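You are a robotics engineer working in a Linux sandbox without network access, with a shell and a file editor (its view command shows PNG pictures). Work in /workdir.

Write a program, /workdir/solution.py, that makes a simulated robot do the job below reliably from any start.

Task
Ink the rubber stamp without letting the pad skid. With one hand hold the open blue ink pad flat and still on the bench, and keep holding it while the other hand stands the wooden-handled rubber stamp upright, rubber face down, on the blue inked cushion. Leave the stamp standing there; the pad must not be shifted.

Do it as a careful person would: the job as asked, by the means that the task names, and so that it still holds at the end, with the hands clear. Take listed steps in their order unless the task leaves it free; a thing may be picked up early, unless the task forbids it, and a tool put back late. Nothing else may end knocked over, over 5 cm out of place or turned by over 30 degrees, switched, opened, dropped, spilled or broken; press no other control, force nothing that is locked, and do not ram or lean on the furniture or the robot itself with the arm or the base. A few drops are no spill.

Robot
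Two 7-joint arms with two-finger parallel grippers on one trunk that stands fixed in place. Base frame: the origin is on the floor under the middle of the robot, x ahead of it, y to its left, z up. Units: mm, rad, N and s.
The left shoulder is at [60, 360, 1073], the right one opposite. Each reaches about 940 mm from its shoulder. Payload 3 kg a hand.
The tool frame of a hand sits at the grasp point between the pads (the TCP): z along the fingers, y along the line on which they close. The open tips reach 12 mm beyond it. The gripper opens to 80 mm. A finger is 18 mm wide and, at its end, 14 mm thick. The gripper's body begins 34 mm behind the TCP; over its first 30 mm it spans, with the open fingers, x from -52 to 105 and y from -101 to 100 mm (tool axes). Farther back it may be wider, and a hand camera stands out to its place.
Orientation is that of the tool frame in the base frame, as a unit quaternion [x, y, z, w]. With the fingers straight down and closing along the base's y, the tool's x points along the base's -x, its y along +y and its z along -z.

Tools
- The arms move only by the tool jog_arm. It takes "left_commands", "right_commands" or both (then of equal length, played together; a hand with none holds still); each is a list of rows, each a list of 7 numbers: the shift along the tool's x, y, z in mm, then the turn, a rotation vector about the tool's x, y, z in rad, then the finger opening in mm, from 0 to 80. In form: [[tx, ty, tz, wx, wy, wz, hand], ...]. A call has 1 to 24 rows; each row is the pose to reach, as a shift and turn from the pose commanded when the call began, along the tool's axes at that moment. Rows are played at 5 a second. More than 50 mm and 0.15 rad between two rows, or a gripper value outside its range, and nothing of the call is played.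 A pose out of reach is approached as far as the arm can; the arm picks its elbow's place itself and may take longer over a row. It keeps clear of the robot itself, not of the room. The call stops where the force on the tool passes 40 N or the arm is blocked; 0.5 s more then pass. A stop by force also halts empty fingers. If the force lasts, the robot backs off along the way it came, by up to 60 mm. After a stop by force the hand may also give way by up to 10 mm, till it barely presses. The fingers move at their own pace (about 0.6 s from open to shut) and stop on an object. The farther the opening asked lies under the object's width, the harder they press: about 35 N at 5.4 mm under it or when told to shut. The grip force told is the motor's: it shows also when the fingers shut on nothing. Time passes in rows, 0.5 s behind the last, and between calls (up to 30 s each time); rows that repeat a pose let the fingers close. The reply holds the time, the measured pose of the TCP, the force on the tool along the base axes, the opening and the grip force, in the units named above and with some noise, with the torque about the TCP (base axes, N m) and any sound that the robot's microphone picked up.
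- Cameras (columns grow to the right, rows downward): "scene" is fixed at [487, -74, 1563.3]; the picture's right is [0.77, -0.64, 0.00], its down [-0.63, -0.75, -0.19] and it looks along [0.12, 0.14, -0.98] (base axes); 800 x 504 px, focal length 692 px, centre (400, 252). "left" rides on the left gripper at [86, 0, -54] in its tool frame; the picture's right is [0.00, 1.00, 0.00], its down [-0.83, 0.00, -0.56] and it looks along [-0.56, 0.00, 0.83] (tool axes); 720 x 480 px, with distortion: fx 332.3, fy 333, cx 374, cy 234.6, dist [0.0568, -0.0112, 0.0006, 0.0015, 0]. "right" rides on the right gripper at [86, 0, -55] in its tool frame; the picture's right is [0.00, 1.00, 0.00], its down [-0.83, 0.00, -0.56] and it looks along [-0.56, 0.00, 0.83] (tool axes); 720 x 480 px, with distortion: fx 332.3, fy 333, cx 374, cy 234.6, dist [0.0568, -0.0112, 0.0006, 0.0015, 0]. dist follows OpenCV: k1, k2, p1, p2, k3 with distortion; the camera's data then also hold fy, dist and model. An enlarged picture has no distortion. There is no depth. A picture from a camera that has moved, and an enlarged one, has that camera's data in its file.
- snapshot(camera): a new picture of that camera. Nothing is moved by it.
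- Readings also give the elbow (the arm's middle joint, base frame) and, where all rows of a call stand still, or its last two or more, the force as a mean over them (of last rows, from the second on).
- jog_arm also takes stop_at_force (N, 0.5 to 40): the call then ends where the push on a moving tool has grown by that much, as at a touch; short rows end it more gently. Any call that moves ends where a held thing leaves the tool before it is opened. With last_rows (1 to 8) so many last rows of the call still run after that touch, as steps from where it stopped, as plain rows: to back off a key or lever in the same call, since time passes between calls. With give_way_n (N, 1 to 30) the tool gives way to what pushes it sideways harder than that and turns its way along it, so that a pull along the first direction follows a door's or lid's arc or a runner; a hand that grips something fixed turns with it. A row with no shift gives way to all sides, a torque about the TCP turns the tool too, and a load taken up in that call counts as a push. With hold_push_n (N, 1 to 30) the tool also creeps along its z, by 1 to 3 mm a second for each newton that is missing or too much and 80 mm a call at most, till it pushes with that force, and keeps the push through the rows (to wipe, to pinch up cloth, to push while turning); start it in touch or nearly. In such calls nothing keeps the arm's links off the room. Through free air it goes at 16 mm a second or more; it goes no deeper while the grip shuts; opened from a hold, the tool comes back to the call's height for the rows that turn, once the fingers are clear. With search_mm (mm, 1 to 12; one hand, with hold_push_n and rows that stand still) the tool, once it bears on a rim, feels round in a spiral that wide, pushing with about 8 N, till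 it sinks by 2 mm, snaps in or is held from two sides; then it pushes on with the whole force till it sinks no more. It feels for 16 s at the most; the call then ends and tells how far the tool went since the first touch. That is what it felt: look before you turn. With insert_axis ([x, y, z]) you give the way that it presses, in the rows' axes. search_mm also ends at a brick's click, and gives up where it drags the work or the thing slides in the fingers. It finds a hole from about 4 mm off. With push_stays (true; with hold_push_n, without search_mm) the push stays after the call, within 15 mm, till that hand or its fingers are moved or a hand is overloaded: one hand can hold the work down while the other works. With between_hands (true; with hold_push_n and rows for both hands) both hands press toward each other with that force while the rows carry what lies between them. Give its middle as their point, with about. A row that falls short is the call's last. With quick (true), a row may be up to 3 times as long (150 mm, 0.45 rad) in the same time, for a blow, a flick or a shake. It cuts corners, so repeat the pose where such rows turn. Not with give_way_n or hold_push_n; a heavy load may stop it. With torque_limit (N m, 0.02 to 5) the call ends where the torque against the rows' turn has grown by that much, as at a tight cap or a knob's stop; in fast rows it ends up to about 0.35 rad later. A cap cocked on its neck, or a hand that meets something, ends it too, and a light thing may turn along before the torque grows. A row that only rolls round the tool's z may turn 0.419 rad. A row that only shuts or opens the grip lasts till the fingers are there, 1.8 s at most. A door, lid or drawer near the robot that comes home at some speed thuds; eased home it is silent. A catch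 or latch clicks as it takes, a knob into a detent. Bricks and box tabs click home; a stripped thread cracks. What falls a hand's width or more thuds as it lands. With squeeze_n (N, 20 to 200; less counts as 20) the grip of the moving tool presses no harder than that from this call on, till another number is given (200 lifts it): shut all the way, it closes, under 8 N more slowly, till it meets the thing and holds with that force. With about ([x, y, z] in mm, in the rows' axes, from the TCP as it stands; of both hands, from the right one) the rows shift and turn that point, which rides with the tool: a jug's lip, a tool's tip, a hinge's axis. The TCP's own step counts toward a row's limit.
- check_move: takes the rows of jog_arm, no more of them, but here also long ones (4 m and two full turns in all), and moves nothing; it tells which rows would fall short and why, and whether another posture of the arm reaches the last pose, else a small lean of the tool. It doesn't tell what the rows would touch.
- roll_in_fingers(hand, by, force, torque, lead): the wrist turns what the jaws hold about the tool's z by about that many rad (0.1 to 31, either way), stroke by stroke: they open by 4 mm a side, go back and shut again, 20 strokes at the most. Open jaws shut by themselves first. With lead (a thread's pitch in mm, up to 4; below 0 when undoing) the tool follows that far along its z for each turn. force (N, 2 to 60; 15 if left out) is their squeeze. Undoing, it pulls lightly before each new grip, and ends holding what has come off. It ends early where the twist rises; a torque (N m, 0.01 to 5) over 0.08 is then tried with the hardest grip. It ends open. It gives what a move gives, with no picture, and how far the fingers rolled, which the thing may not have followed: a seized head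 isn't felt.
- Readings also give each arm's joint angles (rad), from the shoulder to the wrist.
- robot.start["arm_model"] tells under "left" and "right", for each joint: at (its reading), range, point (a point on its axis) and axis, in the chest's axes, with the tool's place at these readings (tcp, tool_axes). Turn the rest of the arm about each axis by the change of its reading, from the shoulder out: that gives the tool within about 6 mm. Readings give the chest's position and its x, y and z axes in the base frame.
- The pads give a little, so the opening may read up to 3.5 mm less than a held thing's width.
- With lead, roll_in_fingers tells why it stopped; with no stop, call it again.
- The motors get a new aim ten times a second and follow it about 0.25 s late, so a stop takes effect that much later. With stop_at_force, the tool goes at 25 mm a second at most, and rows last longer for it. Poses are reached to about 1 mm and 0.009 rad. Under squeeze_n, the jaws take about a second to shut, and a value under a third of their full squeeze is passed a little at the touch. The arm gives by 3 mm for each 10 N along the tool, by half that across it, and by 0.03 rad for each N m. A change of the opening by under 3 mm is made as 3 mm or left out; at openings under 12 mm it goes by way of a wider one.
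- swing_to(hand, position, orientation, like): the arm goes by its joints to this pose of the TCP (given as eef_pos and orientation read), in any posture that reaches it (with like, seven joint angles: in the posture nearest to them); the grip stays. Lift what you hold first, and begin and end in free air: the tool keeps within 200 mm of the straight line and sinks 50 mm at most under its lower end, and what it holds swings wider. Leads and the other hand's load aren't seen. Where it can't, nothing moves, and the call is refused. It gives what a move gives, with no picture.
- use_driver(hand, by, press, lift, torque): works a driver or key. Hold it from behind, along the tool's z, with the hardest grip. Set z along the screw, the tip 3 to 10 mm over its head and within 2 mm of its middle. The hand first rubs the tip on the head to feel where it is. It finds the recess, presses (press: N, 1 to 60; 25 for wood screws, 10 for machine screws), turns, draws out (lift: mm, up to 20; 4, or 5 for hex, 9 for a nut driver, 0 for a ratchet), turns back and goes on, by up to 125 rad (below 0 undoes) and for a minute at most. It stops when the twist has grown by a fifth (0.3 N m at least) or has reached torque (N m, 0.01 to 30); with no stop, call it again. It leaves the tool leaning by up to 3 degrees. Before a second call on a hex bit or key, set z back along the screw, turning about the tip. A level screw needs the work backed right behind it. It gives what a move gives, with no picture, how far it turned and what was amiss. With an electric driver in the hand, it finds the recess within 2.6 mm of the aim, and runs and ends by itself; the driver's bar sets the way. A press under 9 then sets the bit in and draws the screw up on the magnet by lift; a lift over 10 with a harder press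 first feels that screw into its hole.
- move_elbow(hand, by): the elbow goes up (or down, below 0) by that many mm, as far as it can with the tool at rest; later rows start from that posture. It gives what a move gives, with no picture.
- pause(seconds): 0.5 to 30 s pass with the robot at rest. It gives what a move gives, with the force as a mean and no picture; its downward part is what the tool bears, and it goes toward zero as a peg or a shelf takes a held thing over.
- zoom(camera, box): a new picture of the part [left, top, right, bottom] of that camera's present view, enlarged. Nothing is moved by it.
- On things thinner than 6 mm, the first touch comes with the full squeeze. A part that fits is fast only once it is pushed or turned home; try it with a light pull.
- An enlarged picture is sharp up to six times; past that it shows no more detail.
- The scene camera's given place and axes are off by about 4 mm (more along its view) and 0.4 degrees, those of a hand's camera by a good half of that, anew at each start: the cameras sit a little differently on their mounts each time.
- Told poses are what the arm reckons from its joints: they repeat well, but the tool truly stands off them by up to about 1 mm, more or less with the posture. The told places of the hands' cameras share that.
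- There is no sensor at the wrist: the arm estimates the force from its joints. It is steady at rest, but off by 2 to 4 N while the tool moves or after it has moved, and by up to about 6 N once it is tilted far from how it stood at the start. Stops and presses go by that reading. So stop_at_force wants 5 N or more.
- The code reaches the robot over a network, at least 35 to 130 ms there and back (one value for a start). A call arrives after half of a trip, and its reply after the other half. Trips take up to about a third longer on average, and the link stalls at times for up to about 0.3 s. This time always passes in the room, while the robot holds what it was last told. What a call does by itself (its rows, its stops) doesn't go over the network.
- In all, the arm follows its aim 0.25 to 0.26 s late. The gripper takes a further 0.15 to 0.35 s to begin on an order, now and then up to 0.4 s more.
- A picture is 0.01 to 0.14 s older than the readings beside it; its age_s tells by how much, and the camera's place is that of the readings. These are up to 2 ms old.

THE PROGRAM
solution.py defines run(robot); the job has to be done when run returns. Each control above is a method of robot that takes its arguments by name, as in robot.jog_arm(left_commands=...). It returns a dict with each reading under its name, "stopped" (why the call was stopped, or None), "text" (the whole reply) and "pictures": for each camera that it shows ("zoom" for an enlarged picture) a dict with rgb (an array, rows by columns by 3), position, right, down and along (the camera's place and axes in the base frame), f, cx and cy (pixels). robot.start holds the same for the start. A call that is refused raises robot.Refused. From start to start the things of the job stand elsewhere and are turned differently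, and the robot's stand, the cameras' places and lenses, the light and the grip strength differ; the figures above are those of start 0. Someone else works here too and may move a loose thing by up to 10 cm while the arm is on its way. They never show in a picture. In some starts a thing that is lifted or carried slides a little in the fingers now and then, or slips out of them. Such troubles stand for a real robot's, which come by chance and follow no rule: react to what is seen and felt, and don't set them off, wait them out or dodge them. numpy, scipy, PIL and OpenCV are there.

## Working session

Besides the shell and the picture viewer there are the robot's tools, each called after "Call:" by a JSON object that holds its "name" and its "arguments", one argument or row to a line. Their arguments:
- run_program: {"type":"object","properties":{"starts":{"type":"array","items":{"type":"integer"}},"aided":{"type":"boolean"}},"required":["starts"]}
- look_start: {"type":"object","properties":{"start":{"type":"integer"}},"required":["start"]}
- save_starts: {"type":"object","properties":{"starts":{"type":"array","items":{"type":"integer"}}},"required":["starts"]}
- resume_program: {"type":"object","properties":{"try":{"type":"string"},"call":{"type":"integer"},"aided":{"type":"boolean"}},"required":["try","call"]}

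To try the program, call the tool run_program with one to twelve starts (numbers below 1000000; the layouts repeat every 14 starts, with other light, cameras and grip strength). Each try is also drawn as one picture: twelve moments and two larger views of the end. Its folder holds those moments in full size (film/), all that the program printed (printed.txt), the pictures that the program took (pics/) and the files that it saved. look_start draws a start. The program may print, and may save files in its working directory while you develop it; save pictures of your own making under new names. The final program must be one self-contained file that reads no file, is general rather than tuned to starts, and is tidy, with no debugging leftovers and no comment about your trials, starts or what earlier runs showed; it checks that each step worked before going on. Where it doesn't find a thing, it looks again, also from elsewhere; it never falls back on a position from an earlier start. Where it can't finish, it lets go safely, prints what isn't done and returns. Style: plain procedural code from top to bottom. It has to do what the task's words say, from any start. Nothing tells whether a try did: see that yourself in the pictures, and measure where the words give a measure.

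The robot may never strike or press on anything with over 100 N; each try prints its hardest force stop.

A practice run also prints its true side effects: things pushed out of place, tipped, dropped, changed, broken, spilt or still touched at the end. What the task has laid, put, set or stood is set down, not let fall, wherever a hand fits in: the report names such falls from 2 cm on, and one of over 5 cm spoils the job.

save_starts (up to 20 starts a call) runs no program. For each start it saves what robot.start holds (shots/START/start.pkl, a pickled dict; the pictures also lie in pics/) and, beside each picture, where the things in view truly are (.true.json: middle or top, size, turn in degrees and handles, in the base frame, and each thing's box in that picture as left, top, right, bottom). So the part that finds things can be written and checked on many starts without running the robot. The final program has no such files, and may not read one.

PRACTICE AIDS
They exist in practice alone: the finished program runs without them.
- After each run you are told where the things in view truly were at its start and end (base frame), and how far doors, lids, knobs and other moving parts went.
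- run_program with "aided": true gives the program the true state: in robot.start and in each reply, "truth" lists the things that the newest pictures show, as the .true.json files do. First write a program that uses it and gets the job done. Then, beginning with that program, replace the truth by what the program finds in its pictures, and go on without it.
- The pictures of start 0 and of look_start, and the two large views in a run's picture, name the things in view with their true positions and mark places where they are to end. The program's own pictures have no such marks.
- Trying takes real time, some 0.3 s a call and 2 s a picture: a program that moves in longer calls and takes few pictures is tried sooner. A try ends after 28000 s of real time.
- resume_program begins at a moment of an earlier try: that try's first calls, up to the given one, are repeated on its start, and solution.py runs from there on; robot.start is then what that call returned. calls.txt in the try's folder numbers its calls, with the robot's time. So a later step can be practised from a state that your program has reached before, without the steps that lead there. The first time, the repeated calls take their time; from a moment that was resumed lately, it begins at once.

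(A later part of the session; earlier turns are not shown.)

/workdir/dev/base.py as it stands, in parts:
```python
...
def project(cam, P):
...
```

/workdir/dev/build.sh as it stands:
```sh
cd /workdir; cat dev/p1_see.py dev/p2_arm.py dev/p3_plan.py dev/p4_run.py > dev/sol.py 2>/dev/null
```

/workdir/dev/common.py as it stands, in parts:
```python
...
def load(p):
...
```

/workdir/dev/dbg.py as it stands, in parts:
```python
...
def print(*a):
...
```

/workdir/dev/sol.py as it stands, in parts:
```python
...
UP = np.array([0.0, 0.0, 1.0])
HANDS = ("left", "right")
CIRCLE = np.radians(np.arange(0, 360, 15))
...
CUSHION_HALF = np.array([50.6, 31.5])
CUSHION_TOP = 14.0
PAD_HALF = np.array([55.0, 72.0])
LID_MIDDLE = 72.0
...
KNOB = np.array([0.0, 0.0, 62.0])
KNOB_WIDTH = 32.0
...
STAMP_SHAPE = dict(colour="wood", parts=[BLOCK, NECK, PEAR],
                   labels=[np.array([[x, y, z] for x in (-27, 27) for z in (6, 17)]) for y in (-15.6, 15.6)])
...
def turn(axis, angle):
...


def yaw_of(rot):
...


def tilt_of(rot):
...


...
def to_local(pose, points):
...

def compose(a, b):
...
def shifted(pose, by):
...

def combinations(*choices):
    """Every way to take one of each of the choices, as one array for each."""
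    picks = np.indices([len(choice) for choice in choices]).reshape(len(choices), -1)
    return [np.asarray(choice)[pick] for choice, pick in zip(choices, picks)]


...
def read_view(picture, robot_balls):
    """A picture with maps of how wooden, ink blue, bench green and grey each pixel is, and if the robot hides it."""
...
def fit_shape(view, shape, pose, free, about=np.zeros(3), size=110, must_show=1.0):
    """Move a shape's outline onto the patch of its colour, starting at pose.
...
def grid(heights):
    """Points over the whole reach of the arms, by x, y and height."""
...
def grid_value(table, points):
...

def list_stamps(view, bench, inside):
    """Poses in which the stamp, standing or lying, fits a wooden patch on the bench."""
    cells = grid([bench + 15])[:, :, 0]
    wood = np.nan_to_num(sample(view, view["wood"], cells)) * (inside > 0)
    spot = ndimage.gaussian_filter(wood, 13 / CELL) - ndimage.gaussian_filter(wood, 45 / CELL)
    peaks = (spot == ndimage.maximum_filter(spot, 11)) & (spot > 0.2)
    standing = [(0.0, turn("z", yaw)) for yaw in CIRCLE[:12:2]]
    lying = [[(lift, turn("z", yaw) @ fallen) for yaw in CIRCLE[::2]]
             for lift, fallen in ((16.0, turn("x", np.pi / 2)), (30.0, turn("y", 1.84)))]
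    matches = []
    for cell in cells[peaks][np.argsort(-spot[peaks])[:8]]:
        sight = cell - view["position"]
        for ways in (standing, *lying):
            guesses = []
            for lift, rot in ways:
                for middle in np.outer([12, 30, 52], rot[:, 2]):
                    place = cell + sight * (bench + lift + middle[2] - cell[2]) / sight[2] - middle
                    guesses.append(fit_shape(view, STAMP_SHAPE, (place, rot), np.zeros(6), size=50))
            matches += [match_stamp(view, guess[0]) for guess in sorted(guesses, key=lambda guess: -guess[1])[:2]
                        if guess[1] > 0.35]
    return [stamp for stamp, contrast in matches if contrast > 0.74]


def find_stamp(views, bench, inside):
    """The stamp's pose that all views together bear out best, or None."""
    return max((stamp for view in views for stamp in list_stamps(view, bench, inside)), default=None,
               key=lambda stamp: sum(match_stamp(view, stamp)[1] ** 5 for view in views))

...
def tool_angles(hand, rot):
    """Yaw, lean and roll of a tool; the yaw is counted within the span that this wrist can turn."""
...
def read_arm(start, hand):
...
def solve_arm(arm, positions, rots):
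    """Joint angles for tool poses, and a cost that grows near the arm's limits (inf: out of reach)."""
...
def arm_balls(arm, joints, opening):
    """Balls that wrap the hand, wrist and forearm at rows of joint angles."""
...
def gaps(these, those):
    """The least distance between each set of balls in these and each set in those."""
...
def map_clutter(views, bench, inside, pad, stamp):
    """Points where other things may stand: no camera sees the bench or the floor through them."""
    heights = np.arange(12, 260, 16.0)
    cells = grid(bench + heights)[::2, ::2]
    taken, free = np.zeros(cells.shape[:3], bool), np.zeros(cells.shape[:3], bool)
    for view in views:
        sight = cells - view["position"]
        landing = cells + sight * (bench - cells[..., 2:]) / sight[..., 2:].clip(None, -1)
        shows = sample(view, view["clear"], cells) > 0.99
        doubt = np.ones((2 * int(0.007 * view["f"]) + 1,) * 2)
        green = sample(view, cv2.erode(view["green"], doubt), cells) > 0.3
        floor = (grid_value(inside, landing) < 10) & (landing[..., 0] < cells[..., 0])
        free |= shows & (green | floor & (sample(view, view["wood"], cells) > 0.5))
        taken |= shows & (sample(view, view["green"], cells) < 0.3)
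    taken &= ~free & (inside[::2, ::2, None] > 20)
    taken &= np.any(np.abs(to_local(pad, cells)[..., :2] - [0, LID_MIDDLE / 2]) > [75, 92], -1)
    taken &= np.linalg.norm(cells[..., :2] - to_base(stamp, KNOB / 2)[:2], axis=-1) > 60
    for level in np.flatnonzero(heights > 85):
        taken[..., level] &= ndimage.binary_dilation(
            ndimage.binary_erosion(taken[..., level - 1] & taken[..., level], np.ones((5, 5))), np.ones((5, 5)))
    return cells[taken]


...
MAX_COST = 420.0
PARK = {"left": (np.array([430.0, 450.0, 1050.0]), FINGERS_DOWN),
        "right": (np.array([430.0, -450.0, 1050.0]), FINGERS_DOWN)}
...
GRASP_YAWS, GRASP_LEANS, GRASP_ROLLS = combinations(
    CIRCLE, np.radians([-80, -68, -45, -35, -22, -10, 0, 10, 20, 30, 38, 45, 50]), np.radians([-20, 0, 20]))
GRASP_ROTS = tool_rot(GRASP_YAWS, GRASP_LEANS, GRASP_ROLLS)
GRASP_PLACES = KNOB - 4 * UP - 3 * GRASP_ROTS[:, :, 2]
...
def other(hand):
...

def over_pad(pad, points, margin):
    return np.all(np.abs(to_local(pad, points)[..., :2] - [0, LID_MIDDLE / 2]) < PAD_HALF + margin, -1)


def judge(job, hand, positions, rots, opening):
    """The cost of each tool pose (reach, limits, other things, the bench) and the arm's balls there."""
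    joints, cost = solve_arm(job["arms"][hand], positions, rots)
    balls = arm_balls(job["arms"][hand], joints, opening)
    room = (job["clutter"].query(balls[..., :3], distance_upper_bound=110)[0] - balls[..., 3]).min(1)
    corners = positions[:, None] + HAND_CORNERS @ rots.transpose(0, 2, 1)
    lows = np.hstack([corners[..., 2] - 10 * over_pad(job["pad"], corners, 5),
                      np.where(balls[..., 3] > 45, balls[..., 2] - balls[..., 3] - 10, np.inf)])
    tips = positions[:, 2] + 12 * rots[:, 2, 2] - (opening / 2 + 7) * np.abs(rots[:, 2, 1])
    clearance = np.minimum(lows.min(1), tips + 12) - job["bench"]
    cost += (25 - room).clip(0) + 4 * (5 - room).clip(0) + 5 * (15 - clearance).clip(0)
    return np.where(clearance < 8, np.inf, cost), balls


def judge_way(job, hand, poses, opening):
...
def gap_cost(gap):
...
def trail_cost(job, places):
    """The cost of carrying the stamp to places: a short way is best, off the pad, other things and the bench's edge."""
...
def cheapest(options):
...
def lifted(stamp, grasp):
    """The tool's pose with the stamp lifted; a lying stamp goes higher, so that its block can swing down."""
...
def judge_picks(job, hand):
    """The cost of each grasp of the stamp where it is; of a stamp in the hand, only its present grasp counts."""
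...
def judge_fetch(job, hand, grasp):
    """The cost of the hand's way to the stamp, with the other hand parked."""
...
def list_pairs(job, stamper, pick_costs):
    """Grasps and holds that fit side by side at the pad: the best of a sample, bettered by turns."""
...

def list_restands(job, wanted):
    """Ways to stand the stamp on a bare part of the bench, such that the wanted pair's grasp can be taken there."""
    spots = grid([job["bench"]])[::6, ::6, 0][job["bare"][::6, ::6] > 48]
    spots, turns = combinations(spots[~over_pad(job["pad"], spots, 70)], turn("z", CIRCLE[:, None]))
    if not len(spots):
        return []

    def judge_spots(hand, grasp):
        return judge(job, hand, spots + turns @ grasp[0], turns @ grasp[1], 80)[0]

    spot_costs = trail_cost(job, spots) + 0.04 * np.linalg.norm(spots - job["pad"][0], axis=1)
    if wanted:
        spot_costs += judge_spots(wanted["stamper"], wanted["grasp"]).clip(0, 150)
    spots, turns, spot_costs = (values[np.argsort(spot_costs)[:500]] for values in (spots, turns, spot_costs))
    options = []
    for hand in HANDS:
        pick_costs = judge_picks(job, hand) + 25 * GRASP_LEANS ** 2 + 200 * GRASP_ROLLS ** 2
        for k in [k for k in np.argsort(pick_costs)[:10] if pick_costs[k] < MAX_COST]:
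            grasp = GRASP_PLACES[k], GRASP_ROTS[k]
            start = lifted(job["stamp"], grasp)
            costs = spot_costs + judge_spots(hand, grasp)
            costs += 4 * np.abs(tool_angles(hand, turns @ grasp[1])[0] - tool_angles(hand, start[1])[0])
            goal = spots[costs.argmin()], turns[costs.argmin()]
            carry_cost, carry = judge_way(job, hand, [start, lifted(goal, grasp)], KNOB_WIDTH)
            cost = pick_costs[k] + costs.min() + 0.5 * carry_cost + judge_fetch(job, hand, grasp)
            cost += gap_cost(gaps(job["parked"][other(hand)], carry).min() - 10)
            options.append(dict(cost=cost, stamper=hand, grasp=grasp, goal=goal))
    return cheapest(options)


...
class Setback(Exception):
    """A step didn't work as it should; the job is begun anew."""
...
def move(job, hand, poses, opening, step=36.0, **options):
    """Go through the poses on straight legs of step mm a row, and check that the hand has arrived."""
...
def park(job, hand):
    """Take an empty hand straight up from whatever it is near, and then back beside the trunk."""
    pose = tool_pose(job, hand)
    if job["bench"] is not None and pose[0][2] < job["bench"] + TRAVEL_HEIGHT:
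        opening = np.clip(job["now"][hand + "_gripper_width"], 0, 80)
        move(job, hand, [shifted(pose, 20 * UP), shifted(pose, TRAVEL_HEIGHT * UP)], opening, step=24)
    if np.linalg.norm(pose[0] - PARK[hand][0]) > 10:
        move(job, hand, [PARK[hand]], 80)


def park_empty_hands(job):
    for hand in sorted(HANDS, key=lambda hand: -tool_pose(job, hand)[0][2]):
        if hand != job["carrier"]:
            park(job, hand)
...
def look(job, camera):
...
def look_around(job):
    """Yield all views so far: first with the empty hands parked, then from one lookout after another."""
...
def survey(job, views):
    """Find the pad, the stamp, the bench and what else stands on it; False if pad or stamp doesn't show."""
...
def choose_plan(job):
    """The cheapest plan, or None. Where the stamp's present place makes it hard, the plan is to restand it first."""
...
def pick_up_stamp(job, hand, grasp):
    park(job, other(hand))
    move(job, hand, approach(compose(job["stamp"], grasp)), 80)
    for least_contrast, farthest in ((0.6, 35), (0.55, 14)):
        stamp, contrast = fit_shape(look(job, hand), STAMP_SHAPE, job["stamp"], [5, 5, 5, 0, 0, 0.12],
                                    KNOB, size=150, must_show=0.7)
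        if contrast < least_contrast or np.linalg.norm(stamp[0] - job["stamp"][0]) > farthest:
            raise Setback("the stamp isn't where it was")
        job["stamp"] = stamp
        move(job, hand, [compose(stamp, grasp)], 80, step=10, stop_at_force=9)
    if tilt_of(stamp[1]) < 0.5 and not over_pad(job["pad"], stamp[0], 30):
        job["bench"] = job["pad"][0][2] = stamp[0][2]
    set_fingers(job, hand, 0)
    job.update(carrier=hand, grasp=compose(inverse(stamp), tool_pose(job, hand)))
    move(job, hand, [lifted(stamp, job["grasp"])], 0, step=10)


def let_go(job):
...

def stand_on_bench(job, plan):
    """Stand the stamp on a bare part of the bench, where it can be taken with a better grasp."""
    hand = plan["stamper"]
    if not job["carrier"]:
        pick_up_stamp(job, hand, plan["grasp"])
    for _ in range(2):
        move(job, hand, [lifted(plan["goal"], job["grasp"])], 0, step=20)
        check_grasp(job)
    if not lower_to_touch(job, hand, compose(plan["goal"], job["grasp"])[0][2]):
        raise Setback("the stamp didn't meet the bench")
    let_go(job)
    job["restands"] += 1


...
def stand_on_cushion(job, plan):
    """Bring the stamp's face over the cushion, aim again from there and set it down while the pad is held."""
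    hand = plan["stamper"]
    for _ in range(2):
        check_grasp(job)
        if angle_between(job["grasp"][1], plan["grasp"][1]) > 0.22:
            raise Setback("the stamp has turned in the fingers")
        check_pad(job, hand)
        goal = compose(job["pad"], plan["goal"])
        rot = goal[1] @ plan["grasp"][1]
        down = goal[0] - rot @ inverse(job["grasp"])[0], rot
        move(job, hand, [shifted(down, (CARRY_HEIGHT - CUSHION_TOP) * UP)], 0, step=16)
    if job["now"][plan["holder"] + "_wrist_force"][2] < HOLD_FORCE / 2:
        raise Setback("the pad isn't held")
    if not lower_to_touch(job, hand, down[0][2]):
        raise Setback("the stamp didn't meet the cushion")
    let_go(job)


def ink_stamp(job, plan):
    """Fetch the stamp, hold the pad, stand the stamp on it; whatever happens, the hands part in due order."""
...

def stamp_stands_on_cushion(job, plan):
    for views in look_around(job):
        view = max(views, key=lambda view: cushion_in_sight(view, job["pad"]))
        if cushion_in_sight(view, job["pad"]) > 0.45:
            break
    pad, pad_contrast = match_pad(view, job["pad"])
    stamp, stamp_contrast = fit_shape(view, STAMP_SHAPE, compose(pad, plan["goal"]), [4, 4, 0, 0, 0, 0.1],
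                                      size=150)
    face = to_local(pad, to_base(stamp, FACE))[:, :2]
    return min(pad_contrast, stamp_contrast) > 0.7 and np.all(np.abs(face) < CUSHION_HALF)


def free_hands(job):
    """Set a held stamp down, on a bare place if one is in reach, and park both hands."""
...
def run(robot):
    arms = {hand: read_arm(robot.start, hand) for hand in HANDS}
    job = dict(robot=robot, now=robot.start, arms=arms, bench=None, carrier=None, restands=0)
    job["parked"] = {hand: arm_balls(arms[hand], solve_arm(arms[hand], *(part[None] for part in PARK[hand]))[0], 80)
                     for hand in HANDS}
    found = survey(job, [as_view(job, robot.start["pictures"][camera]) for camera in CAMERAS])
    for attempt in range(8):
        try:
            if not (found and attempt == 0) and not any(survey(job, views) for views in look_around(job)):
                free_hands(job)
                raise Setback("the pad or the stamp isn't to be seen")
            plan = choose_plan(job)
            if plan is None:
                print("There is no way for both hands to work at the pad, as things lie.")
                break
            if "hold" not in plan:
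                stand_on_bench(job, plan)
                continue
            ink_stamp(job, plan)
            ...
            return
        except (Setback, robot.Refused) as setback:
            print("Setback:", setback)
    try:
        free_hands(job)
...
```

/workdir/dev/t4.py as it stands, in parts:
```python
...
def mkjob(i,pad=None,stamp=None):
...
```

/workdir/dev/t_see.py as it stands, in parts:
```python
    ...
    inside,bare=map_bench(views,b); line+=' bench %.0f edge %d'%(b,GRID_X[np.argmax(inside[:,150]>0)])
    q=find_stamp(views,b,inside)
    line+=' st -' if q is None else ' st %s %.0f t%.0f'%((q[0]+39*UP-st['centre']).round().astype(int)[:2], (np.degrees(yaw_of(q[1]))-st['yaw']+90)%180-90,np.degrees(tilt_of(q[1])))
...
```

```bash
cd /workdir; cut -c1-330 runs/015_start45/log.txt | grep '^\['
```

```text
[0] left [0.288, 0.433, 0.079, 1.827, -0.044, 0.883, 0.387] [[-0.24 -0.49 -0.    2.62  0.    1.01 -0.24]] [[-2.86, 2.86], [-1.73, 1.73], [-2.86, 2.86], [0.1, 3.04], [-2.86, 2.86], [-0.58, 3.12], [-3.65, 2.08]]
[0] right [0.012, -0.227, 0.082, 2.513, 0.024, 0.857, 0.079] [[-0.24 -0.49 -0.    2.62 -0.    1.01 -0.24]] [[-2.86, 2.86], [-1.73, 1.73], [-2.86, 2.86], [0.1, 3.04], [-2.86, 2.86], [-0.58, 3.12], [-3.65, 2.08]]
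[1] 1.6 r n5 [429.5 -450.2 1049.4] F[-0.2 1.1 0.2] w80.1 g0.1 q[-0.1 -0.5 -0.1 2.6 -0.1 1.0 -0.2]    
[2] 5.3 l n12 [430.5 449.7 1050.6] F[0.6 -0.8 -0.2] w80.1 g0.1 q[-0.0 -0.5 -0.2 2.6 -0.1 1.0 -0.2]    
[3] 8.8 r n15 [699.6 -49.1 901.5] F[-0.2 0.0 -0.3] w80.1 g0.0 q[0.2 0.6 0.3 1.9 0.3 0.3 -0.8]    
[4] 12.4 r n15 [431.0 -451.2 1049.7] F[-1.4 -0.7 -0.8] w80.1 g0.2 q[-0.1 -0.5 -0.1 2.6 -0.1 1.0 -0.2]    
[5] 15.1 l n7 [519.3 221.2 1049.8] F[-0.6 -1.1 0.3] w80.1 g0.1 q[0.2 -0.2 0.1 2.3 0.0 1.0 0.3]    
[6] 17.8 r n7 [520.7 -221.5 1050.3] F[-0.2 0.0 -0.8] w80.1 g0.0 q[0.1 -0.2 0.2 2.3 0.0 1.0 0.3]    
[7] 19.5 l n6 [699.8 260.0 1050.2] F[-1.7 -1.8 1.8] w80.1 g0.1 q[0.1 0.3 0.1 1.7 -0.0 1.1 0.2]    
[8] 22.0 r n6 [699.7 -259.2 1049.8] F[-0.3 -0.8 -0.5] w80.1 g0.1 q[0.0 0.3 0.1 1.7 -0.0 1.1 0.2]    
[9] 24.1 l n8 [560.2 329.8 1049.7] F[1.6 -1.3 -1.2] w80.1 g0.1 q[0.1 -0.1 -0.0 2.3 -0.0 1.0 1.0]    
[10] 26.3 r n8 [560.1 -329.9 1050.2] F[0.2 -0.6 -0.5] w80.1 g0.0 q[0.0 -0.1 0.1 2.3 0.0 1.0 1.0]    
[11] 28.4 r n8 [430.6 -449.7 1050.7] F[-0.5 0.1 -0.1] w80.1 g0.0 q[-0.0 -0.5 -0.2 2.6 -0.1 1.0 -0.1]    
[12] 30.6 l n8 [429.7 449.5 1050.4] F[0.3 -1.2 -1.5] w80.1 g0.1 q[0.0 -0.5 -0.3 2.6 -0.1 1.0 -0.1]    
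[13] 34.9 r n15 [700.3 -50.9 902.2] F[0.2 0.6 0.0] w80.1 g0.0 q[0.2 0.6 0.2 1.9 0.4 0.3 -0.9]    
[14] 39.2 r n15 [430.1 -448.4 1050.9] F[-0.8 -1.2 -0.8] w80.1 g0.0 q[-0.0 -0.5 -0.2 2.6 -0.1 1.0 -0.1]    
[15] 41.1 l n7 [519.9 219.6 1050.6] F[-1.5 0.8 -1.4] w80.1 g0.0 q[0.3 -0.2 0.0 2.3 -0.0 1.0 0.3]    
[16] 43.8 r n7 [518.9 -220.8 1050.5] F[-0.6 -0.4 -1.0] w80.1 g0.1 q[0.2 -0.2 0.1 2.3 0.0 1.0 0.3]    
[17] 45.5 l n6 [700.2 261.3 1049.0] F[-0.6 -1.0 -0.5] w80.1 g0.1 q[0.2 0.3 -0.0 1.7 0.0 1.1 0.1]    
[18] 48.0 r n6 [700.0 -259.8 1050.0] F[-0.4 -0.8 0.6] w80.1 g0.1 q[0.1 0.3 0.0 1.7 -0.0 1.1 0.2]    
[19] 50.2 l n8 [560.2 330.3 1049.5] F[0.7 -2.4 0.1] w80.1 g0.1 q[0.2 -0.1 -0.1 2.3 -0.0 1.0 1.0]    
[20] 52.3 r n8 [560.3 -330.0 1050.1] F[0.3 -0.1 -0.9] w80.1 g0.0 q[0.1 -0.1 -0.1 2.3 -0.0 1.0 1.0]    
[21] 54.6 r n8 [428.8 -450.1 1050.3] F[0.8 -0.1 0.5] w80.1 g0.1 q[0.1 -0.5 -0.3 2.6 -0.2 1.0 -0.1]    
[22] 57.5 l n8 [431.2 449.4 1050.7] F[-0.3 -1.3 -0.8] w80.1 g0.0 q[0.2 -0.5 -0.4 2.6 -0.2 1.0 -0.1]    
[23] 62.8 r n24 [688.6 -140.0 906.9] F[-0.4 -0.1 2.0] w80.1 g0.1 q[0.4 0.7 -0.2 1.5 0.4 1.2 -2.4]    
[24] 64.0 r n3 [719.5 -100.2 890.4] F[-1.2 0.2 1.2] w80.1 g0.1 q[0.4 0.9 -0.1 1.1 0.3 1.5 -2.6]    
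[25] 69.3 r n24 [463.0 -411.3 1030.8] F[-0.8 0.9 -1.0] w80.1 g0.1 q[0.2 -0.4 -0.4 2.6 -0.2 0.9 -0.3]    
[26] 70.5 r n3 [429.7 -450.2 1049.9] F[-0.4 0.1 -1.8] w80.1 g0.0 q[0.1 -0.5 -0.3 2.6 -0.2 1.0 -0.1]    
[27] 76.0 r n24 [687.9 -139.3 907.3] F[-0.6 0.0 0.3] w80.1 g0.0 q[0.4 0.7 -0.2 1.5 0.4 1.2 -2.4]    
[28] 77.1 r n3 [720.2 -100.3 889.8] F[-0.9 -0.3 0.6] w80.1 g0.0 q[0.4 0.9 -0.1 1.1 0.3 1.5 -2.6]    
[29] 82.5 r n24 [460.6 -411.1 1030.7] F[0.2 -0.1 -0.9] w80.1 g0.1 q[0.2 -0.4 -0.4 2.6 -0.2 0.9 -0.3]    
[30] 83.6 r n3 [429.8 -449.3 1049.8] F[-0.6 1.1 0.3] w80.1 g0.0 q[0.1 -0.5 -0.4 2.6 -0.2 1.0 -0.1]    
[31] 87.1 r n15 [699.3 -50.4 898.8] F[-0.3 0.1 -1.5] w80.1 g0.1 q[0.4 0.6 0.1 1.9 0.6 0.3 -1.0]    
[32] 90.7 r n15 [429.4 -449.1 1050.0] F[-0.4 -0.9 -1.0] w80.1 g0.0 q[0.2 -0.5 -0.4 2.6 -0.2 1.0 -0.1]    
[33] 92.8 l n0 [429.4 450.0 1050.1] F[-0.7 0.2 0.1] w80.1 g0.0 q[-0.2 -0.5 -0.0 2.6 -0.0 1.0 -0.2] {'hand': 'left'}   
[34] 94.2 r n0 [430.5 -449.7 1050.8] F[-0.9 -0.1 0.2] w80.1 g0.0 q[-0.2 -0.5 0.0 2.6 0.0 1.0 -0.2] {'hand': 'right'}   
[35] 97.9 r n15 [699.8 -51.2 897.1] F[-0.1 -1.3 -0.6] w80.1 g0.1 q[0.1 0.6 0.4 1.9 0.2 0.2 -0.7]    
[36] 101.5 r n15 [430.3 -450.0 1050.3] F[0.2 0.5 -0.5] w80.1 g0.1 q[-0.2 -0.5 -0.0 2.6 -0.0 1.0 -0.2]    
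```

```bash
cd /workdir; export OMP_NUM_THREADS=1 OPENBLAS_NUM_THREADS=1; cat dev/t4.py; cat dev/base.py | head -50; ls runs/013_start40/pics | grep png; cat > dev/t12.py <<'E'
from common import *
import glob,os
run=sys.argv[1]; n=int(run.split('start')[-1]); lo=int(sys.argv[2])
s=pickle.load(open(f'/workdir/shots/{n%56}/start.pkl','rb')); arms={h:read_arm(s,h) for h in HANDS}
job=dict(arms=arms,bench=720.,carrier=None,restands=0,now=dict(s))
job["parked"] = {hand: arm_balls(arms[hand], solve_arm(arms[hand], *(part[None] for part in PARK[hand]))[0], 80) for hand in HANDS}
for h in HANDS: job['now'][h+'_eef_pos']=PARK[h][0]; job['now'][h+'_orientation']=[0,1,0,0]
fs=[f[:-4] for f in sorted(glob.glob(f'/workdir/runs/{run}/pics/*.png')) if int(os.path.basename(f)[:3])>=lo][:3]
views=[read_view(load(f),np.vstack([job['parked'][h][0] for h in HANDS])) for f in fs]
print(survey(job,views),job['stamp'][0].round(),np.degrees(yaw_of(job['stamp'][1])))
A=lambda h,R:np.degrees(tool_angles(h,R)).round()
for h in HANDS:
    c=judge_picks(job,h)
    for k in np.argsort(c)[:6]:
        if np.isfinite(c[k]): print(h,round(c[k]),A(h,job['stamp'][1]@GRASP_ROTS[k]),np.degrees([GRASP_YAWS[k],GRASP_LEANS[k],GRASP_ROLLS[k]]).round(),'fetch',judge_fetch(job,h,(GRASP_PLACES[k],GRASP_ROTS[k])))
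pairs = cheapest(pair for hand in HANDS for pair in list_pairs(job, hand, np.zeros(len(GRASP_ROTS))))
t=time.time(); R=list_restands(job,pairs[0]); print(time.time()-t,[(r['stamper'],round(r['cost']),r['goal'][0].round()) for r in R])
im=views[0]['rgb'].copy()
for u,v in project(views[0],job['clutter'].data).astype(int): cv2.circle(im,(u,v),1,(255,0,255),-1)
Image.fromarray(im).save('/workdir/pics/a.png')
E
python3 dev/t12.py 013_start40 28
```

```text
from common import *
def mkjob(i,pad=None,stamp=None):
    s,arms,views,top,st=shot(i)
    p=(np.array(top['top'])-14*UP,turn('z',np.radians(top['yaw']))); q=(np.array(st['centre'])-39*UP,turn('z',np.radians(st['yaw'])))
    inside,bare=map_bench(views,720)
    C=map_clutter(views,720,inside,p,q)
    job=dict(arms=arms,bench=720,inside=inside,bare=bare,pad=pad or p,stamp=stamp or q,clutter=cKDTree(C),now=s,carrier=None)
    job["parked"] = {hand: arm_balls(arms[hand], solve_arm(arms[hand], *(part[None] for part in PARK[hand]))[0], 80) for hand in HANDS}
    return job
def show(job,P):
    S,H=P['stamper'],P['holder']
    pick=compose(job['stamp'],P['grasp']); st=compose(compose(job['pad'],P['goal']),P['grasp']); ho=compose(job['pad'],P['hold'])
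    A=lambda h,p:np.degrees(tool_angles(h,p[1])).round().astype(int)
    cs,bs=judge(job,S,st[0][None],st[1][None],56); ch,bh=judge(job,H,ho[0][None],ho[1][None],0)
    q=lambda h,p:solve_arm(job['arms'][h],p[0][None],p[1][None])[0][0].round(1)
    room=lambda b:(job['clutter'].query(b[0,:,:3])[0]-b[0,:,3]).min()
    return f"{S[0]} cost {P['cost']:.0f} pick {A(S,pick)} set {A(S,st)} hold {A(H,ho)} goal {P['goal'][0][0]:.0f} {np.degrees(yaw_of(P['goal'][1])):.0f} at {P['hold'][0][:2].round()} gap {gaps(bs,bh)[0,0]:.0f} room {room(bs):.0f} {room(bh):.0f} aside {P['aside'][:2].round()} q4 {q(S,pick)[3]} {q(S,st)[3]} {q(H,ho)[3]}"
if __name__=='__main__':
  for i in range(int(sys.argv[1]),int(sys.argv[2])):
    job=mkjob(i); t0=time.time(); plans=list_plans(job)
    print(i,len(plans),show(job,plans[0]) if plans else None,'%.1fs'%(time.time()-t0),flush=True)
import numpy as np, cv2, pickle
from scipy.spatial.transform import Rotation as Rot

def pose(r, h):
    return np.array(r[h+'_eef_pos'], float), Rot.from_quat(r[h+'_orientation']).as_matrix()

def tool(az, tilt, roll):
    """fingers point tilt off straight down, toward azimuth az; roll about own z"""
    down = np.array([[-1,0,0],[0,1,0],[0,0,-1.]])
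    ax = np.array([np.sin(az), -np.cos(az), 0])
    return Rot.from_rotvec(ax*tilt).as_matrix() @ Rot.from_euler('z', roll).as_matrix() @ down

def rows_to(p0, R0, p, R, w, step=40, turn=0.12):
    d = R0.T @ (np.array(p) - p0); rv = Rot.from_matrix(R0.T @ R).as_rotvec()
    n = int(max(1, np.ceil(np.linalg.norm(d)/step), np.ceil(np.linalg.norm(rv)/turn)))
    return [[*map(float, d*k/n), *map(float, rv*k/n), w] for k in range(1, n+1)]

def move(robot, r, h, p, R, w=80, **kw):
    while True:
        p0, R0 = pose(r, h)
        rows = rows_to(p0, R0, p, R, w)
        r = robot.jog_arm(**{h+'_commands': rows[:24]}, **kw)
        if len(rows) <= 24 or r['stopped']: return r

def project(cam, P):
    d = np.atleast_2d(P) - cam['position']
    x = d @ cam['right']; y = d @ cam['down']; z = d @ cam['along']
    x, y = x/z, y/z
    if 'dist' in cam:
        k1,k2,p1,p2,k3 = cam['dist']; r2 = x*x+y*y; g = 1+k1*r2+k2*r2*r2+k3*r2**3
        x, y = x*g+2*p1*x*y+p2*(r2+2*x*x), y*g+p1*(r2+2*y*y)+2*p2*x*y
    return np.stack([cam['f']*x+cam['cx'], cam.get('fy',cam['f'])*y+cam['cy']],-1)

def zoom_at(robot, c, P, half):
    cam = robot.snapshot(camera=c)['pictures'][c]
    u, v = project(cam, np.array(P,float))[0]
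    H, W = cam['rgb'].shape[:2]
    hw, hh = half*1.5, half
    u = np.clip(u, hw, W-hw); v = np.clip(v, hh, H-hh)
    return robot.zoom(camera=c, box=[int(u-hw), int(v-hh), int(u+hw), int(v+hh)])['pictures']['zoom']
000_left.png
000_right.png
000_scene.png
006_right.png
008_right.png
020_scene.png
021_left.png
022_right.png
026_right.png
030_scene.png
031_left.png
032_right.png
True [731.  71. 736.] 51.88328160278773
1.4940123558044434 []
```

View /workdir/pics/a.png

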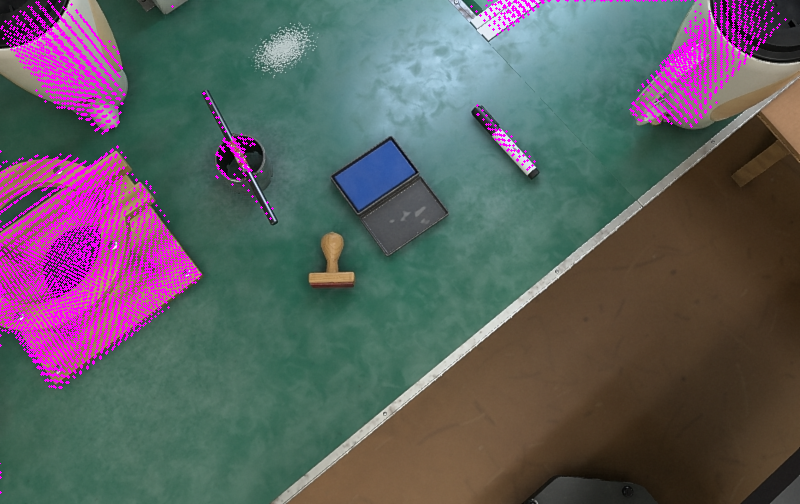

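```bash
cd /workdir; export OMP_NUM_THREADS=1 OPENBLAS_NUM_THREADS=1
python3 - <<'E'
def rep(a,b):
    global s
    assert s.count(a)==1,(s.count(a),a)
    s=s.replace(a,b)
p='dev/p1_see.py'; s=open(p).read()
rep('''def list_stamps(view, bench, inside):
    """Poses in which the stamp, standing or lying, fits a wooden patch on the bench."""
''','''def list_stamps(view, bench, inside, pad):
    """Poses in which the stamp, standing or lying, fits a wooden patch on the bench or on the pad's tray."""
''')
rep('''                    place = cell + sight * (bench + lift + middle[2] - cell[2]) / sight[2] - middle
                    guesses.append(fit_shape(view, STAMP_SHAPE, (place, rot), np.zeros(6), size=50))
''','''                    low, high = (cell + sight * (bench + ground + lift + middle[2] - cell[2]) / sight[2] - middle
                                 for ground in (0, CUSHION_TOP))
                    on_tray = np.all(np.abs(to_local(pad, high + rot @ KNOB / 3)[:2]) < CUSHION_HALF + 5)
                    guesses.append(fit_shape(view, STAMP_SHAPE, (high if on_tray else low, rot), np.zeros(6), size=50))
''')
rep('''    return [stamp for stamp, contrast in matches if contrast > 0.74]
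''','''    return [stamp for stamp, contrast in matches if contrast > (0.65 if over_pad(pad, stamp[0], 40) else 0.74)]
''')
rep('def find_stamp(views, bench, inside):','def find_stamp(views, bench, inside, pad):')
rep('list_stamps(view, bench, inside)), default','list_stamps(view, bench, inside, pad)), default')
rep('''def combinations(''','''def over_pad(pad, points, margin):
    return np.all(np.abs(to_local(pad, points)[..., :2] - [0, LID_MIDDLE / 2]) < PAD_HALF + margin, -1)


def combinations(''')
open(p,'w').write(s)

p='dev/p2_arm.py'; s=open(p).read()
rep('''    taken &= np.any(np.abs(to_local(pad, cells)[..., :2] - [0, LID_MIDDLE / 2]) > [75, 92], -1)
''','')
rep('''    taken &= ~free & (inside[::2, ::2, None] > 20)
''','''    taken &= ~free & (inside[::2, ::2, None] > 20) & ~over_pad(pad, cells, 20)
''')
open(p,'w').write(s)

p='dev/p3_plan.py'; s=open(p).read()
rep('''def over_pad(pad, points, margin):
    return np.all(np.abs(to_local(pad, points)[..., :2] - [0, LID_MIDDLE / 2]) < PAD_HALF + margin, -1)


''','')
rep('np.radians([-80, -68, -45,','np.radians([-115, -90, -80, -68, -45,')
a=s.index('def list_restands')
s=s[:a]+'''def list_moves(job, rest, wanted):
    """Ways to put the stamp on a bare part of the bench, where the wanted pair's grasp can be taken next.

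    rest is the stamp's pose there, but for its place and its yaw.
    """
    spots = grid([job["bench"] + rest[0][2]])[::6, ::6, 0][job["bare"][::6, ::6] > 48 + 2 * rest[0][2]]
    spots, turns = combinations(spots[~over_pad(job["pad"], spots, 70 + 2 * rest[0][2])],
                                turn("z", CIRCLE[:, None]) @ rest[1])
    if not len(spots):
        return []

    def judge_spots(hand, grasp):
        return judge(job, hand, spots + turns @ grasp[0], turns @ grasp[1], 80)[0]

    spot_costs = trail_cost(job, spots) + 0.04 * np.linalg.norm(spots - job["pad"][0], axis=1)
    if wanted:
        spot_costs += judge_spots(wanted["stamper"], wanted["grasp"]).clip(0, 150)
    spots, turns, spot_costs = (values[np.argsort(spot_costs)[:500]] for values in (spots, turns, spot_costs))
    options = []
    for hand in HANDS:
        pick_costs = judge_picks(job, hand) + 25 * np.arccos(-(rest[1] @ GRASP_ROTS)[:, 2, 2].clip(-1, 1)) ** 2
        pick_costs += 200 * GRASP_ROLLS ** 2
        for k in [k for k in np.argsort(pick_costs)[:16] if pick_costs[k] < MAX_COST]:
            grasp = GRASP_PLACES[k], GRASP_ROTS[k]
            start = lifted(job["stamp"], grasp)
            costs = spot_costs + judge_spots(hand, grasp)
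            costs += 4 * np.abs(tool_angles(hand, turns @ grasp[1])[0] - tool_angles(hand, start[1])[0])
            goal = spots[costs.argmin()], turns[costs.argmin()]
            carry_cost, carry = judge_way(job, hand, [start, lifted(goal, grasp)], KNOB_WIDTH)
            cost = pick_costs[k] + costs.min() + 0.5 * carry_cost + judge_fetch(job, hand, grasp)
            cost += gap_cost(gaps(job["parked"][other(hand)], carry).min() - 10)
            options.append(dict(cost=cost, stamper=hand, grasp=grasp, goal=goal))
    return cheapest(options)


def list_restands(job, wanted):
    """Ways to stand the stamp on the bench; failing those, to lay a lying one such that it can be stood up next."""
    options = list_moves(job, (np.zeros(3), np.eye(3)), wanted)
    if options or tilt_of(job["stamp"][1]) < 1:
        return options
    k = np.argmin((job["stamp"][1] @ GRASP_ROTS)[:, 2, 2] + (GRASP_LEANS < np.radians(-70)))
    return cheapest(option for hand in HANDS for option in list_moves(
        job, shifted(job["stamp"], -job["bench"] * UP), dict(stamper=hand, grasp=(GRASP_PLACES[k], GRASP_ROTS[k]))))
'''
open(p,'w').write(s)

p='dev/p4_run.py'; s=open(p).read()
rep('find_stamp(views, bench, inside)','find_stamp(views, bench, inside, pads[0])')
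rep('''    """Take an empty hand straight up from whatever it is near, and then back beside the trunk."""
''','''    """Take an empty hand straight up from whatever it is near, then back beside the trunk in the plain posture."""
''')
rep('''        move(job, hand, [PARK[hand]], 80)
''','''        move(job, hand, [PARK[hand]], 80)
        joints = park_joints(job["arms"][hand])[0]
        if np.abs(job["now"][hand + "_joint angles"] - joints).max() > 0.35:
            job["now"] = job["robot"].swing_to(hand=hand, position=PARK[hand][0].tolist(), like=joints.tolist(),
                                               orientation=Rotation.from_matrix(PARK[hand][1]).as_quat().tolist())
''')
rep('''    job = dict(robot=robot, now=robot.start, arms=arms, bench=None, carrier=None, restands=0)
    job["parked"] = {hand: arm_balls(arms[hand], solve_arm(arms[hand], *(part[None] for part in PARK[hand]))[0], 80)
                     for hand in HANDS}
''','''    job = dict(robot=robot, now=robot.start, arms=arms, bench=None, carrier=None, placed=None, restands=0,
               parked={hand: arm_balls(arms[hand], park_joints(arms[hand]), 80) for hand in HANDS})
''')
rep('''    for least_contrast, farthest in ((0.6, 35), (0.55, 14)):
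        stamp, contrast = fit_shape(look(job, hand), STAMP_SHAPE, job["stamp"], [5, 5, 5, 0, 0, 0.12],
''','''    tip = 0.1 if tilt_of(job["stamp"][1]) > 1 and over_pad(job["pad"], job["stamp"][0], 60) else 0
    for least_contrast, farthest in ((0.6, 35), (0.55, 14)):
        stamp, contrast = fit_shape(look(job, hand), STAMP_SHAPE, job["stamp"], [5, 5, 5, tip, tip, 0.12],
''')
rep('''        raise Setback("the stamp didn't meet the cushion")
    let_go(job)
''','''        raise Setback("the stamp didn't meet the cushion")
    let_go(job)
    job["placed"] = plan["goal"]
''')
rep('def stamp_stands_on_cushion(job, plan):','def stamp_stands_on_cushion(job):')
rep('compose(pad, plan["goal"]), [4, 4, 0, 0, 0, 0.1],\n                                      size=150)','compose(pad, job["placed"]), [4, 4, 0, 0, 0, 0.1], size=150)')
a=s.index('    for attempt in range(8):'); b=s.index('''        except (Setback, robot.Refused) as setback:
            print("Setback:", setback)
    try:''')
s=s[:a]+'''    for attempt in range(12):
        try:
            if not job["placed"]:
                if not (found and attempt == 0) and not any(survey(job, views) for views in look_around(job)):
                    free_hands(job)
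                    raise Setback("the pad or the stamp isn't to be seen")
                plan = choose_plan(job)
                if plan is None:
                    print("There is no way for both hands to work at the pad, as things lie.")
                    break
                if "hold" not in plan:
                    put_on_bench(job, plan)
                    continue
                ink_stamp(job, plan)
            if stamp_stands_on_cushion(job):
                print("Done: the stamp stands on the cushion.")
                return
            job["placed"] = None
            raise Setback("the stamp doesn't stand on the cushion")
'''+s[b:]
s=s.replace('stand_on_bench','put_on_bench')
rep('"""Stand the stamp on a bare part of the bench, where it can be taken with a better grasp."""','"""Put the stamp on a bare part of the bench, where it can be taken with a better grasp."""')
open(p,'w').write(s)

p='dev/p3_plan.py'; s=open(p).read()
rep('''def judge(job, hand,''','''def park_joints(arm):
    return solve_arm(arm, *(part[None] for part in PARK[arm["hand"]]))[0]


def judge(job, hand,''')
open(p,'w').write(s)
E
sh dev/build.sh; sed -i 's/find_stamp(views,b,inside)/find_stamp(views,b,inside,[p for p in pads if p is not None][0])/' dev/t_see.py
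cat > dev/t13.py <<'E'
from t4 import *
import sol
rng=np.random.default_rng(int(sys.argv[1]))
A=lambda h,R:np.degrees(tool_angles(h,R)).round()
for i in range(int(sys.argv[1]),14,2):
    job=mkjob(i); job['now']=dict(job['now'])
    for h in HANDS: job['now'][h+'_eef_pos']=PARK[h][0]; job['now'][h+'_orientation']=[0,1,0,0]
    pairs = cheapest(pair for hand in HANDS for pair in list_pairs(job, hand, np.zeros(len(GRASP_ROTS))))
    st0=job['stamp']
    for k in range(5):
        for _ in range(100):
            c=st0[0]+rng.uniform(0,.8)*(job['pad'][0]-st0[0])+np.append(rng.uniform(-50,50,2),0)
            R=turn('z',rng.uniform(0,6.28))@turn('x',np.pi/2); P=np.append(c[:2],736)-R@KNOB/2
            if not over_pad(job['pad'],c,50) and grid_value(job['bare'],c)>30: break
        job['stamp']=(P,R); t=time.time(); line=f"{i} {c[:2].round()} knob dir {np.degrees(np.arctan2(R[1,2],R[0,2])):.0f}"
        for step in range(3):
            o=list_restands(job,pairs[0])
            if not o: line+=' NONE'; break
            o=o[0]; S=o['stamper']; up=tilt_of(o['goal'][1])<0.1
            line+=f" | {'stand' if up else 'LAY'} {S[0]} {o['cost']:.0f} pick {A(S,job['stamp'][1]@o['grasp'][1])} set {A(S,o['goal'][1]@o['grasp'][1])} at {o['goal'][0][:2]}"
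            if up: break
            job['stamp']=o['goal']
        print(line,'%.0fs'%(time.time()-t),flush=True)
E
python3 dev/t12.py 013_start40 28; cd dev; (timeout 560 python3 t13.py 0 > /tmp/a.txt & timeout 560 python3 t13.py 1 > /tmp/b.txt; wait); cat /tmp/a.txt /tmp/b.txt
```

```text
True [731.  71. 736.] 51.88328160278773
left 11 [-211.  -24.   -4.] [  75. -115.  -20.] fetch 2.084516175240329
left 35 [-218.  -25.    0.] [  90. -115.    0.] fetch 13.890925159206471
left 48 [-225.  -24.    4.] [ 105. -115.   20.] fetch 19.847273750145774
left 51 [-205.  -21.   12.] [  60. -115.  -20.] fetch 21.733292999670887
left 73 [-231.  -21.  -12.] [ 120. -115.   20.] fetch 32.24741847536277
left 90 [-218.   -0.  -10.] [120. -90.  20.] fetch 41.33297834716169
right 13 [149. -24.  -4.] [  75. -115.  -20.] fetch 4.114456560478049
right 48 [142. -25.   0.] [  90. -115.    0.] fetch 21.638029390494246
right 49 [129. -21. -12.] [ 120. -115.   20.] fetch 22.078786278880425
right 98 [142.  -0. -10.] [120. -90.  20.] fetch 46.56592105515685
12.832489013671875 [('right', 68, array([660., 120., 736.])), ('left', 68, array([690., 150., 736.])), ('right', 72, array([660., 120., 736.])), ('left', 74, array([690., 150., 736.])), ('left', 90, array([690., 150., 736.])), ('left', 96, array([690., 150., 736.])), ('right', 103, array([660., 120., 736.])), ('right', 107, array([660., 120., 736.])), ('left', 134, array([660., 150., 736.])), ('left', 139, array([690., 150., 736.])), ('right', 145, array([660., 120., 736.])), ('right', 148, array([660., 120., 736.])), ('left', 158, array([660., 150., 736.])), ('left', 164, array([690., 150., 736.])), ('left', 175, array([690., 150., 736.])), ('left', 181, array([690., 150., 736.])), ('left', 186, array([690., 150., 736.])), ('left', 193, array([690.,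 150., 736.])), ('left', 193, array([690., 150., 736.])), ('left', 199, array([690., 150., 736.])), ('left', 204, array([660., 150., 736.])), ('left', 209, array([690., 150., 736.])), ('right', 210, array([690., 150., 736.])), ('left', 210, array([690., 150., 736.])), ('right', 215, array([690., 150., 736.])), ('left', 215, array([690., 150., 736.])), ('left', 269, array([690., 150., 736.])), ('left', 276, array([690., 150., 736.]))]
0 [737.  50.] knob dir 76 | stand l 123 pick [ 88. -38.  -1.] set [-75.  50. -20.] at [720. -90.] 6s
0 [714.  54.] knob dir 112 | stand l 108 pick [112. -40.  -0.] set [-15.  50.   0.] at [ 720. -120.] 7s
0 [728.  47.] knob dir 179 | stand l 93 pick [-1. 22.  0.] set [ 75. -68.   0.] at [720. -90.] 6s
0 [730. -35.] knob dir 118 | stand r 40 pick [118. -40.  -0.] set [120.  50.   0.] at [720. -90.] 8s
0 [727.  48.] knob dir 81 | stand l 68 pick [ 81. -40.  -0.] set [-15.  50.   0.] at [ 720. -120.] 6s
2 [754.  79.] knob dir -154 | stand l 98 pick [-168.  -43.   -1.] set [-90.  45.  20.] at [720. 150.] 9s
2 [770.  77.] knob dir -35 | LAY l 234 pick [-215.    0.    0.] set [10.  0.  0.] at [720. 180.] | stand l 75 pick [10. 22.  0.] set [105. -68.   0.] at [720. 300.] 20s
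2 [661.  74.] knob dir -21 | stand l 128 pick [-195.   21.    4.] set [-120.  -68.   20.] at [690. 150.] 9s
2 [747. 109.] knob dir 4 | stand l 148 pick [-176.   10.    0.] set [-135.  -80.    0.] at [690. 150.] 6s
2 [660.  45.] knob dir 54 | stand l 98 pick [ 69. -43.   1.] set [-60.  45. -20.] at [720. 300.] 9s
4 [635. 103.] knob dir 81 | stand l 131 pick [ 67. -43.  -1.] set [30. 45. 20.] at [750.  90.] 6s
4 [700.  71.] knob dir 9 | stand l 114 pick [-165.   21.    4.] set [-105.  -68.   20.] at [720.  90.] 7s
4 [636.  89.] knob dir -18 | stand l 74 pick [-198.   22.    0.] set [-120.  -68.    0.] at [720.  90.] 8s
4 [664.  99.] knob dir 49 | stand l 51 pick [ 49. -40.  -0.] set [15. 50.  0.] at [720.  90.] 7s
4 [657.  72.] knob dir 77 | stand l 98 pick [-103.   22.    0.] set [-120.  -68.    0.] at [720.  90.] 5s
6 [771.  85.] knob dir 61 | stand l 256 pick [ 73. -38.  -1.] set [-90.  50. -20.] at [720. 150.] 5s
6 [771. 109.] knob dir -146 | stand l 72 pick [-146.  -40.   -0.] set [-120.   50.    0.] at [720. 150.] 8s
6 [768. 162.] knob dir -119 | stand l 56 pick [-119.  -40.   -0.] set [-120.   50.    0.] at [720. 150.] 6s
6 [837.  78.] knob dir -122 | stand l 150 pick [-136.  -43.   -1.] set [-135.   45.   20.] at [750.  90.] 4s
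6 [823. 116.] knob dir -16 | LAY l 31 pick [-196.  -25.    0.] set [-106.  -25.    0.] at [750. 120.] | stand l 58 pick [ 74. -40.  -0.] set [-120.   50.    0.] at [720. 150.] 13s
8 [720.  94.] knob dir -172 | stand r 81 pick [188. -40.  -0.] set [120.  50.   0.] at [720. -60.] 8s
8 [815. 121.] knob dir -175 | stand l 106 pick [-175.  -40.   -0.] set [15. 50.  0.] at [720. -60.] 6s
8 [764.  91.] knob dir -143 | stand l 96 pick [-143.  -40.   -0.] set [15. 50.  0.] at [720. -60.] 8s
8 [726. 105.] knob dir 129 | stand l 102 pick [-51.  22.   0.] set [-150.  -68.    0.] at [720. -60.] 6s
8 [729. 112.] knob dir -75 | stand r 145 pick [99. 21. -4.] set [120. -68. -20.] at [ 750. -180.] 7s
10 [608. 172.] knob dir -120 | stand l 55 pick [-120.  -40.   -0.] set [-120.   50.    0.] at [660. -30.] 6s
10 [711. 166.] knob dir -150 | stand l 65 pick [-150.  -40.   -0.] set [-135.   50.    0.] at [660.   0.] 6s
10 [605. 164.] knob dir 57 | stand l 75 pick [-123.   22.    0.] set [ 60. -68.   0.] at [660.  30.] 5s
10 [608. 182.] knob dir -121 | stand l 55 pick [-121.  -40.   -0.] set [-120.   50.    0.] at [660. -30.] 7s
10 [608. 181.] knob dir -168 | stand r 65 pick [192. -40.  -0.] set [135.  50.   0.] at [660.   0.] 8s
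12 [672. 119.] knob dir -50 | stand r 90 pick [-65. -43.  -1.] set [-15.  45.  20.] at [720. 120.] 9s
12 [654.  79.] knob dir 87 | stand l 50 pick [ 87. -40.  -0.] set [15. 50.  0.] at [690.  60.] 8s
12 [609. 143.] knob dir -27 | stand l 58 pick [-27. -40.  -0.] set [-60.  50.   0.] at [750.  60.] 8s
12 [698.  41.] knob dir -87 | stand r 66 pick [93. 22.  0.] set [150. -68.   0.] at [690.  60.] 7s
12 [733.  57.] knob dir -25 | LAY l 26 pick [-205.    0.    0.] set [-115.    0.    0.] at [690.  90.] | stand l 46 pick [ 65. -40.  -0.] set [15. 50.  0.] at [720.  60.] 18s
1 [776. 143.] knob dir -48 | stand l 243 pick [-223.    9.  -10.] set [-120.  -80.   20.] at [810. 150.] 5s
1 [781. 129.] knob dir 160 | stand l 71 pick [-20.  22.   0.] set [-105.  -68.    0.] at [750. 240.] 6s
1 [779. 162.] knob dir 39 | stand l 330 pick [-141.   10.    0.] set [-105.  -80.    0.] at [750. 240.] 4s
1 [781. 155.] knob dir -163 | stand l 73 pick [-163.  -40.   -0.] set [30. 50.  0.] at [810. 180.] 5s
1 [774. 130.] knob dir -82 | stand l 191 pick [96. 10. -5.] set [ 90. -80. -20.] at [720. 240.] 4s
3 [636.  -8.] knob dir 132 | stand l 132 pick [-48.  10.   0.] set [ 60. -80.   0.] at [690. 150.] 7s
3 [639. -31.] knob dir -151 | stand l 72 pick [-151.  -40.   -0.] set [-135.   50.    0.] at [690. 150.] 8s
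3 [690. -10.] knob dir -2 | stand r 120 pick [178.  10.   0.] set [105. -80.   0.] at [ 690. -270.] 8s
3 [690.  -8.] knob dir -77 | stand r 96 pick [103.  22.   0.] set [105. -68.   0.] at [ 690. -270.] 7s
3 [722.  26.] knob dir -98 | stand r 98 pick [82. 22.  0.] set [105. -68.   0.] at [ 690. -270.] 9s
5 [765. 163.] knob dir 131 | stand l 63 pick [-49.  22.   0.] set [-135.  -68.    0.] at [750.  90.] 6s
5 [729. 161.] knob dir 140 | stand l 63 pick [-40.  22.   0.] set [-135.  -68.    0.] at [750.  90.] 6s
5 [822. 124.] knob dir 18 | LAY l 29 pick [-162.  -25.    0.] set [-117.  -25.    0.] at [720.  90.] | stand l 45 pick [ 63. -40.  -0.] set [15. 50.  0.] at [750.  60.] 14s
5 [756.  44.] knob dir 105 | stand l 61 pick [-75.  22.   0.] set [-135.  -68.    0.] at [750.  60.] 6s
5 [735.  42.] knob dir -14 | LAY l 29 pick [-194.  -25.    0.] set [-119.  -25.    0.] at [720.  90.] | stand l 45 pick [ 61. -40.  -0.] set [15. 50.  0.] at [750.  60.] 20s
7 [677. 217.] knob dir 51 | stand l 45 pick [ 51. -40.  -0.] set [30. 50.  0.] at [720. 240.] 6s
7 [650. 180.] knob dir 61 | stand l 48 pick [ 61. -40.  -0.] set [30. 50.  0.] at [720. 240.] 6s
7 [712. 227.] knob dir 112 | stand l 61 pick [-68.  22.   0.] set [-90. -68.   0.] at [720. 240.] 6s
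7 [696. 248.] knob dir 40 | stand l 58 pick [ 40. -40.  -0.] set [30. 50.  0.] at [720. 240.] 6s
7 [713. 203.] knob dir 8 | stand l 108 pick [-172.   10.    0.] set [-90. -80.   0.] at [720. 420.] 6s
9 [753. 140.] knob dir -124 | stand l 46 pick [-124.  -40.   -0.] set [-75.  50.   0.] at [720. 120.] 9s
9 [728. 111.] knob dir -31 | stand l 98 pick [-211.   10.    0.] set [-120.  -80.    0.] at [720. 120.] 6s
9 [705. 142.] knob dir -132 | stand l 47 pick [-132.  -40.   -0.] set [-75.  50.   0.] at [720. 120.] 8s
9 [703.  87.] knob dir 153 | stand l 56 pick [-27.  22.   0.] set [-120.  -68.    0.] at [720. 120.] 8s
9 [662. 103.] knob dir 180 | stand l 58 pick [-0. 22.  0.] set [-120.  -68.    0.] at [720. 120.] 8s
11 [681. 204.] knob dir 28 | stand l 74 pick [-152.   22.    0.] set [-135.  -68.    0.] at [690.  30.] 4s
11 [688. 105.] knob dir 104 | stand l 55 pick [-76.  22.   0.] set [-120.  -68.    0.] at [690.  60.] 6s
11 [721.  14.] knob dir 84 | stand l 57 pick [-96.  22.   0.] set [-135.  -68.    0.] at [690.  30.] 6s
11 [754. 139.] knob dir 63 | stand l 85 pick [-111.   21.    4.] set [-105.  -68.   20.] at [720.  60.] 5s
11 [708. 162.] knob dir 89 | stand l 49 pick [ 89. -40.  -0.] set [15. 50.  0.] at [720.  30.] 5s
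13 [691.  49.] knob dir -95 | stand r 89 pick [85. 22.  0.] set [120. -68.   0.] at [ 780. -180.] 7s
13 [775.  63.] knob dir 76 | stand l 123 pick [ 90. -43.   1.] set [ -0.  45. -20.] at [ 720. -210.] 5s
13 [778.  60.] knob dir -69 | stand r 236 pick [116.   9. -10.] set [135. -80.  20.] at [ 750. -210.] 3s
13 [777.  66.] knob dir -36 | LAY l 73 pick [-209.  -24.   -4.] set [-29. -24.  -4.] at [780. 210.] | stand l 158 pick [-36.  22.   0.] set [105. -68.   0.] at [ 720. -210.] 12s
13 [697.  60.] knob dir 117 | stand r 127 pick [132. -43.   1.] set [120.  45. -20.] at [ 750. -210.] 7s
```

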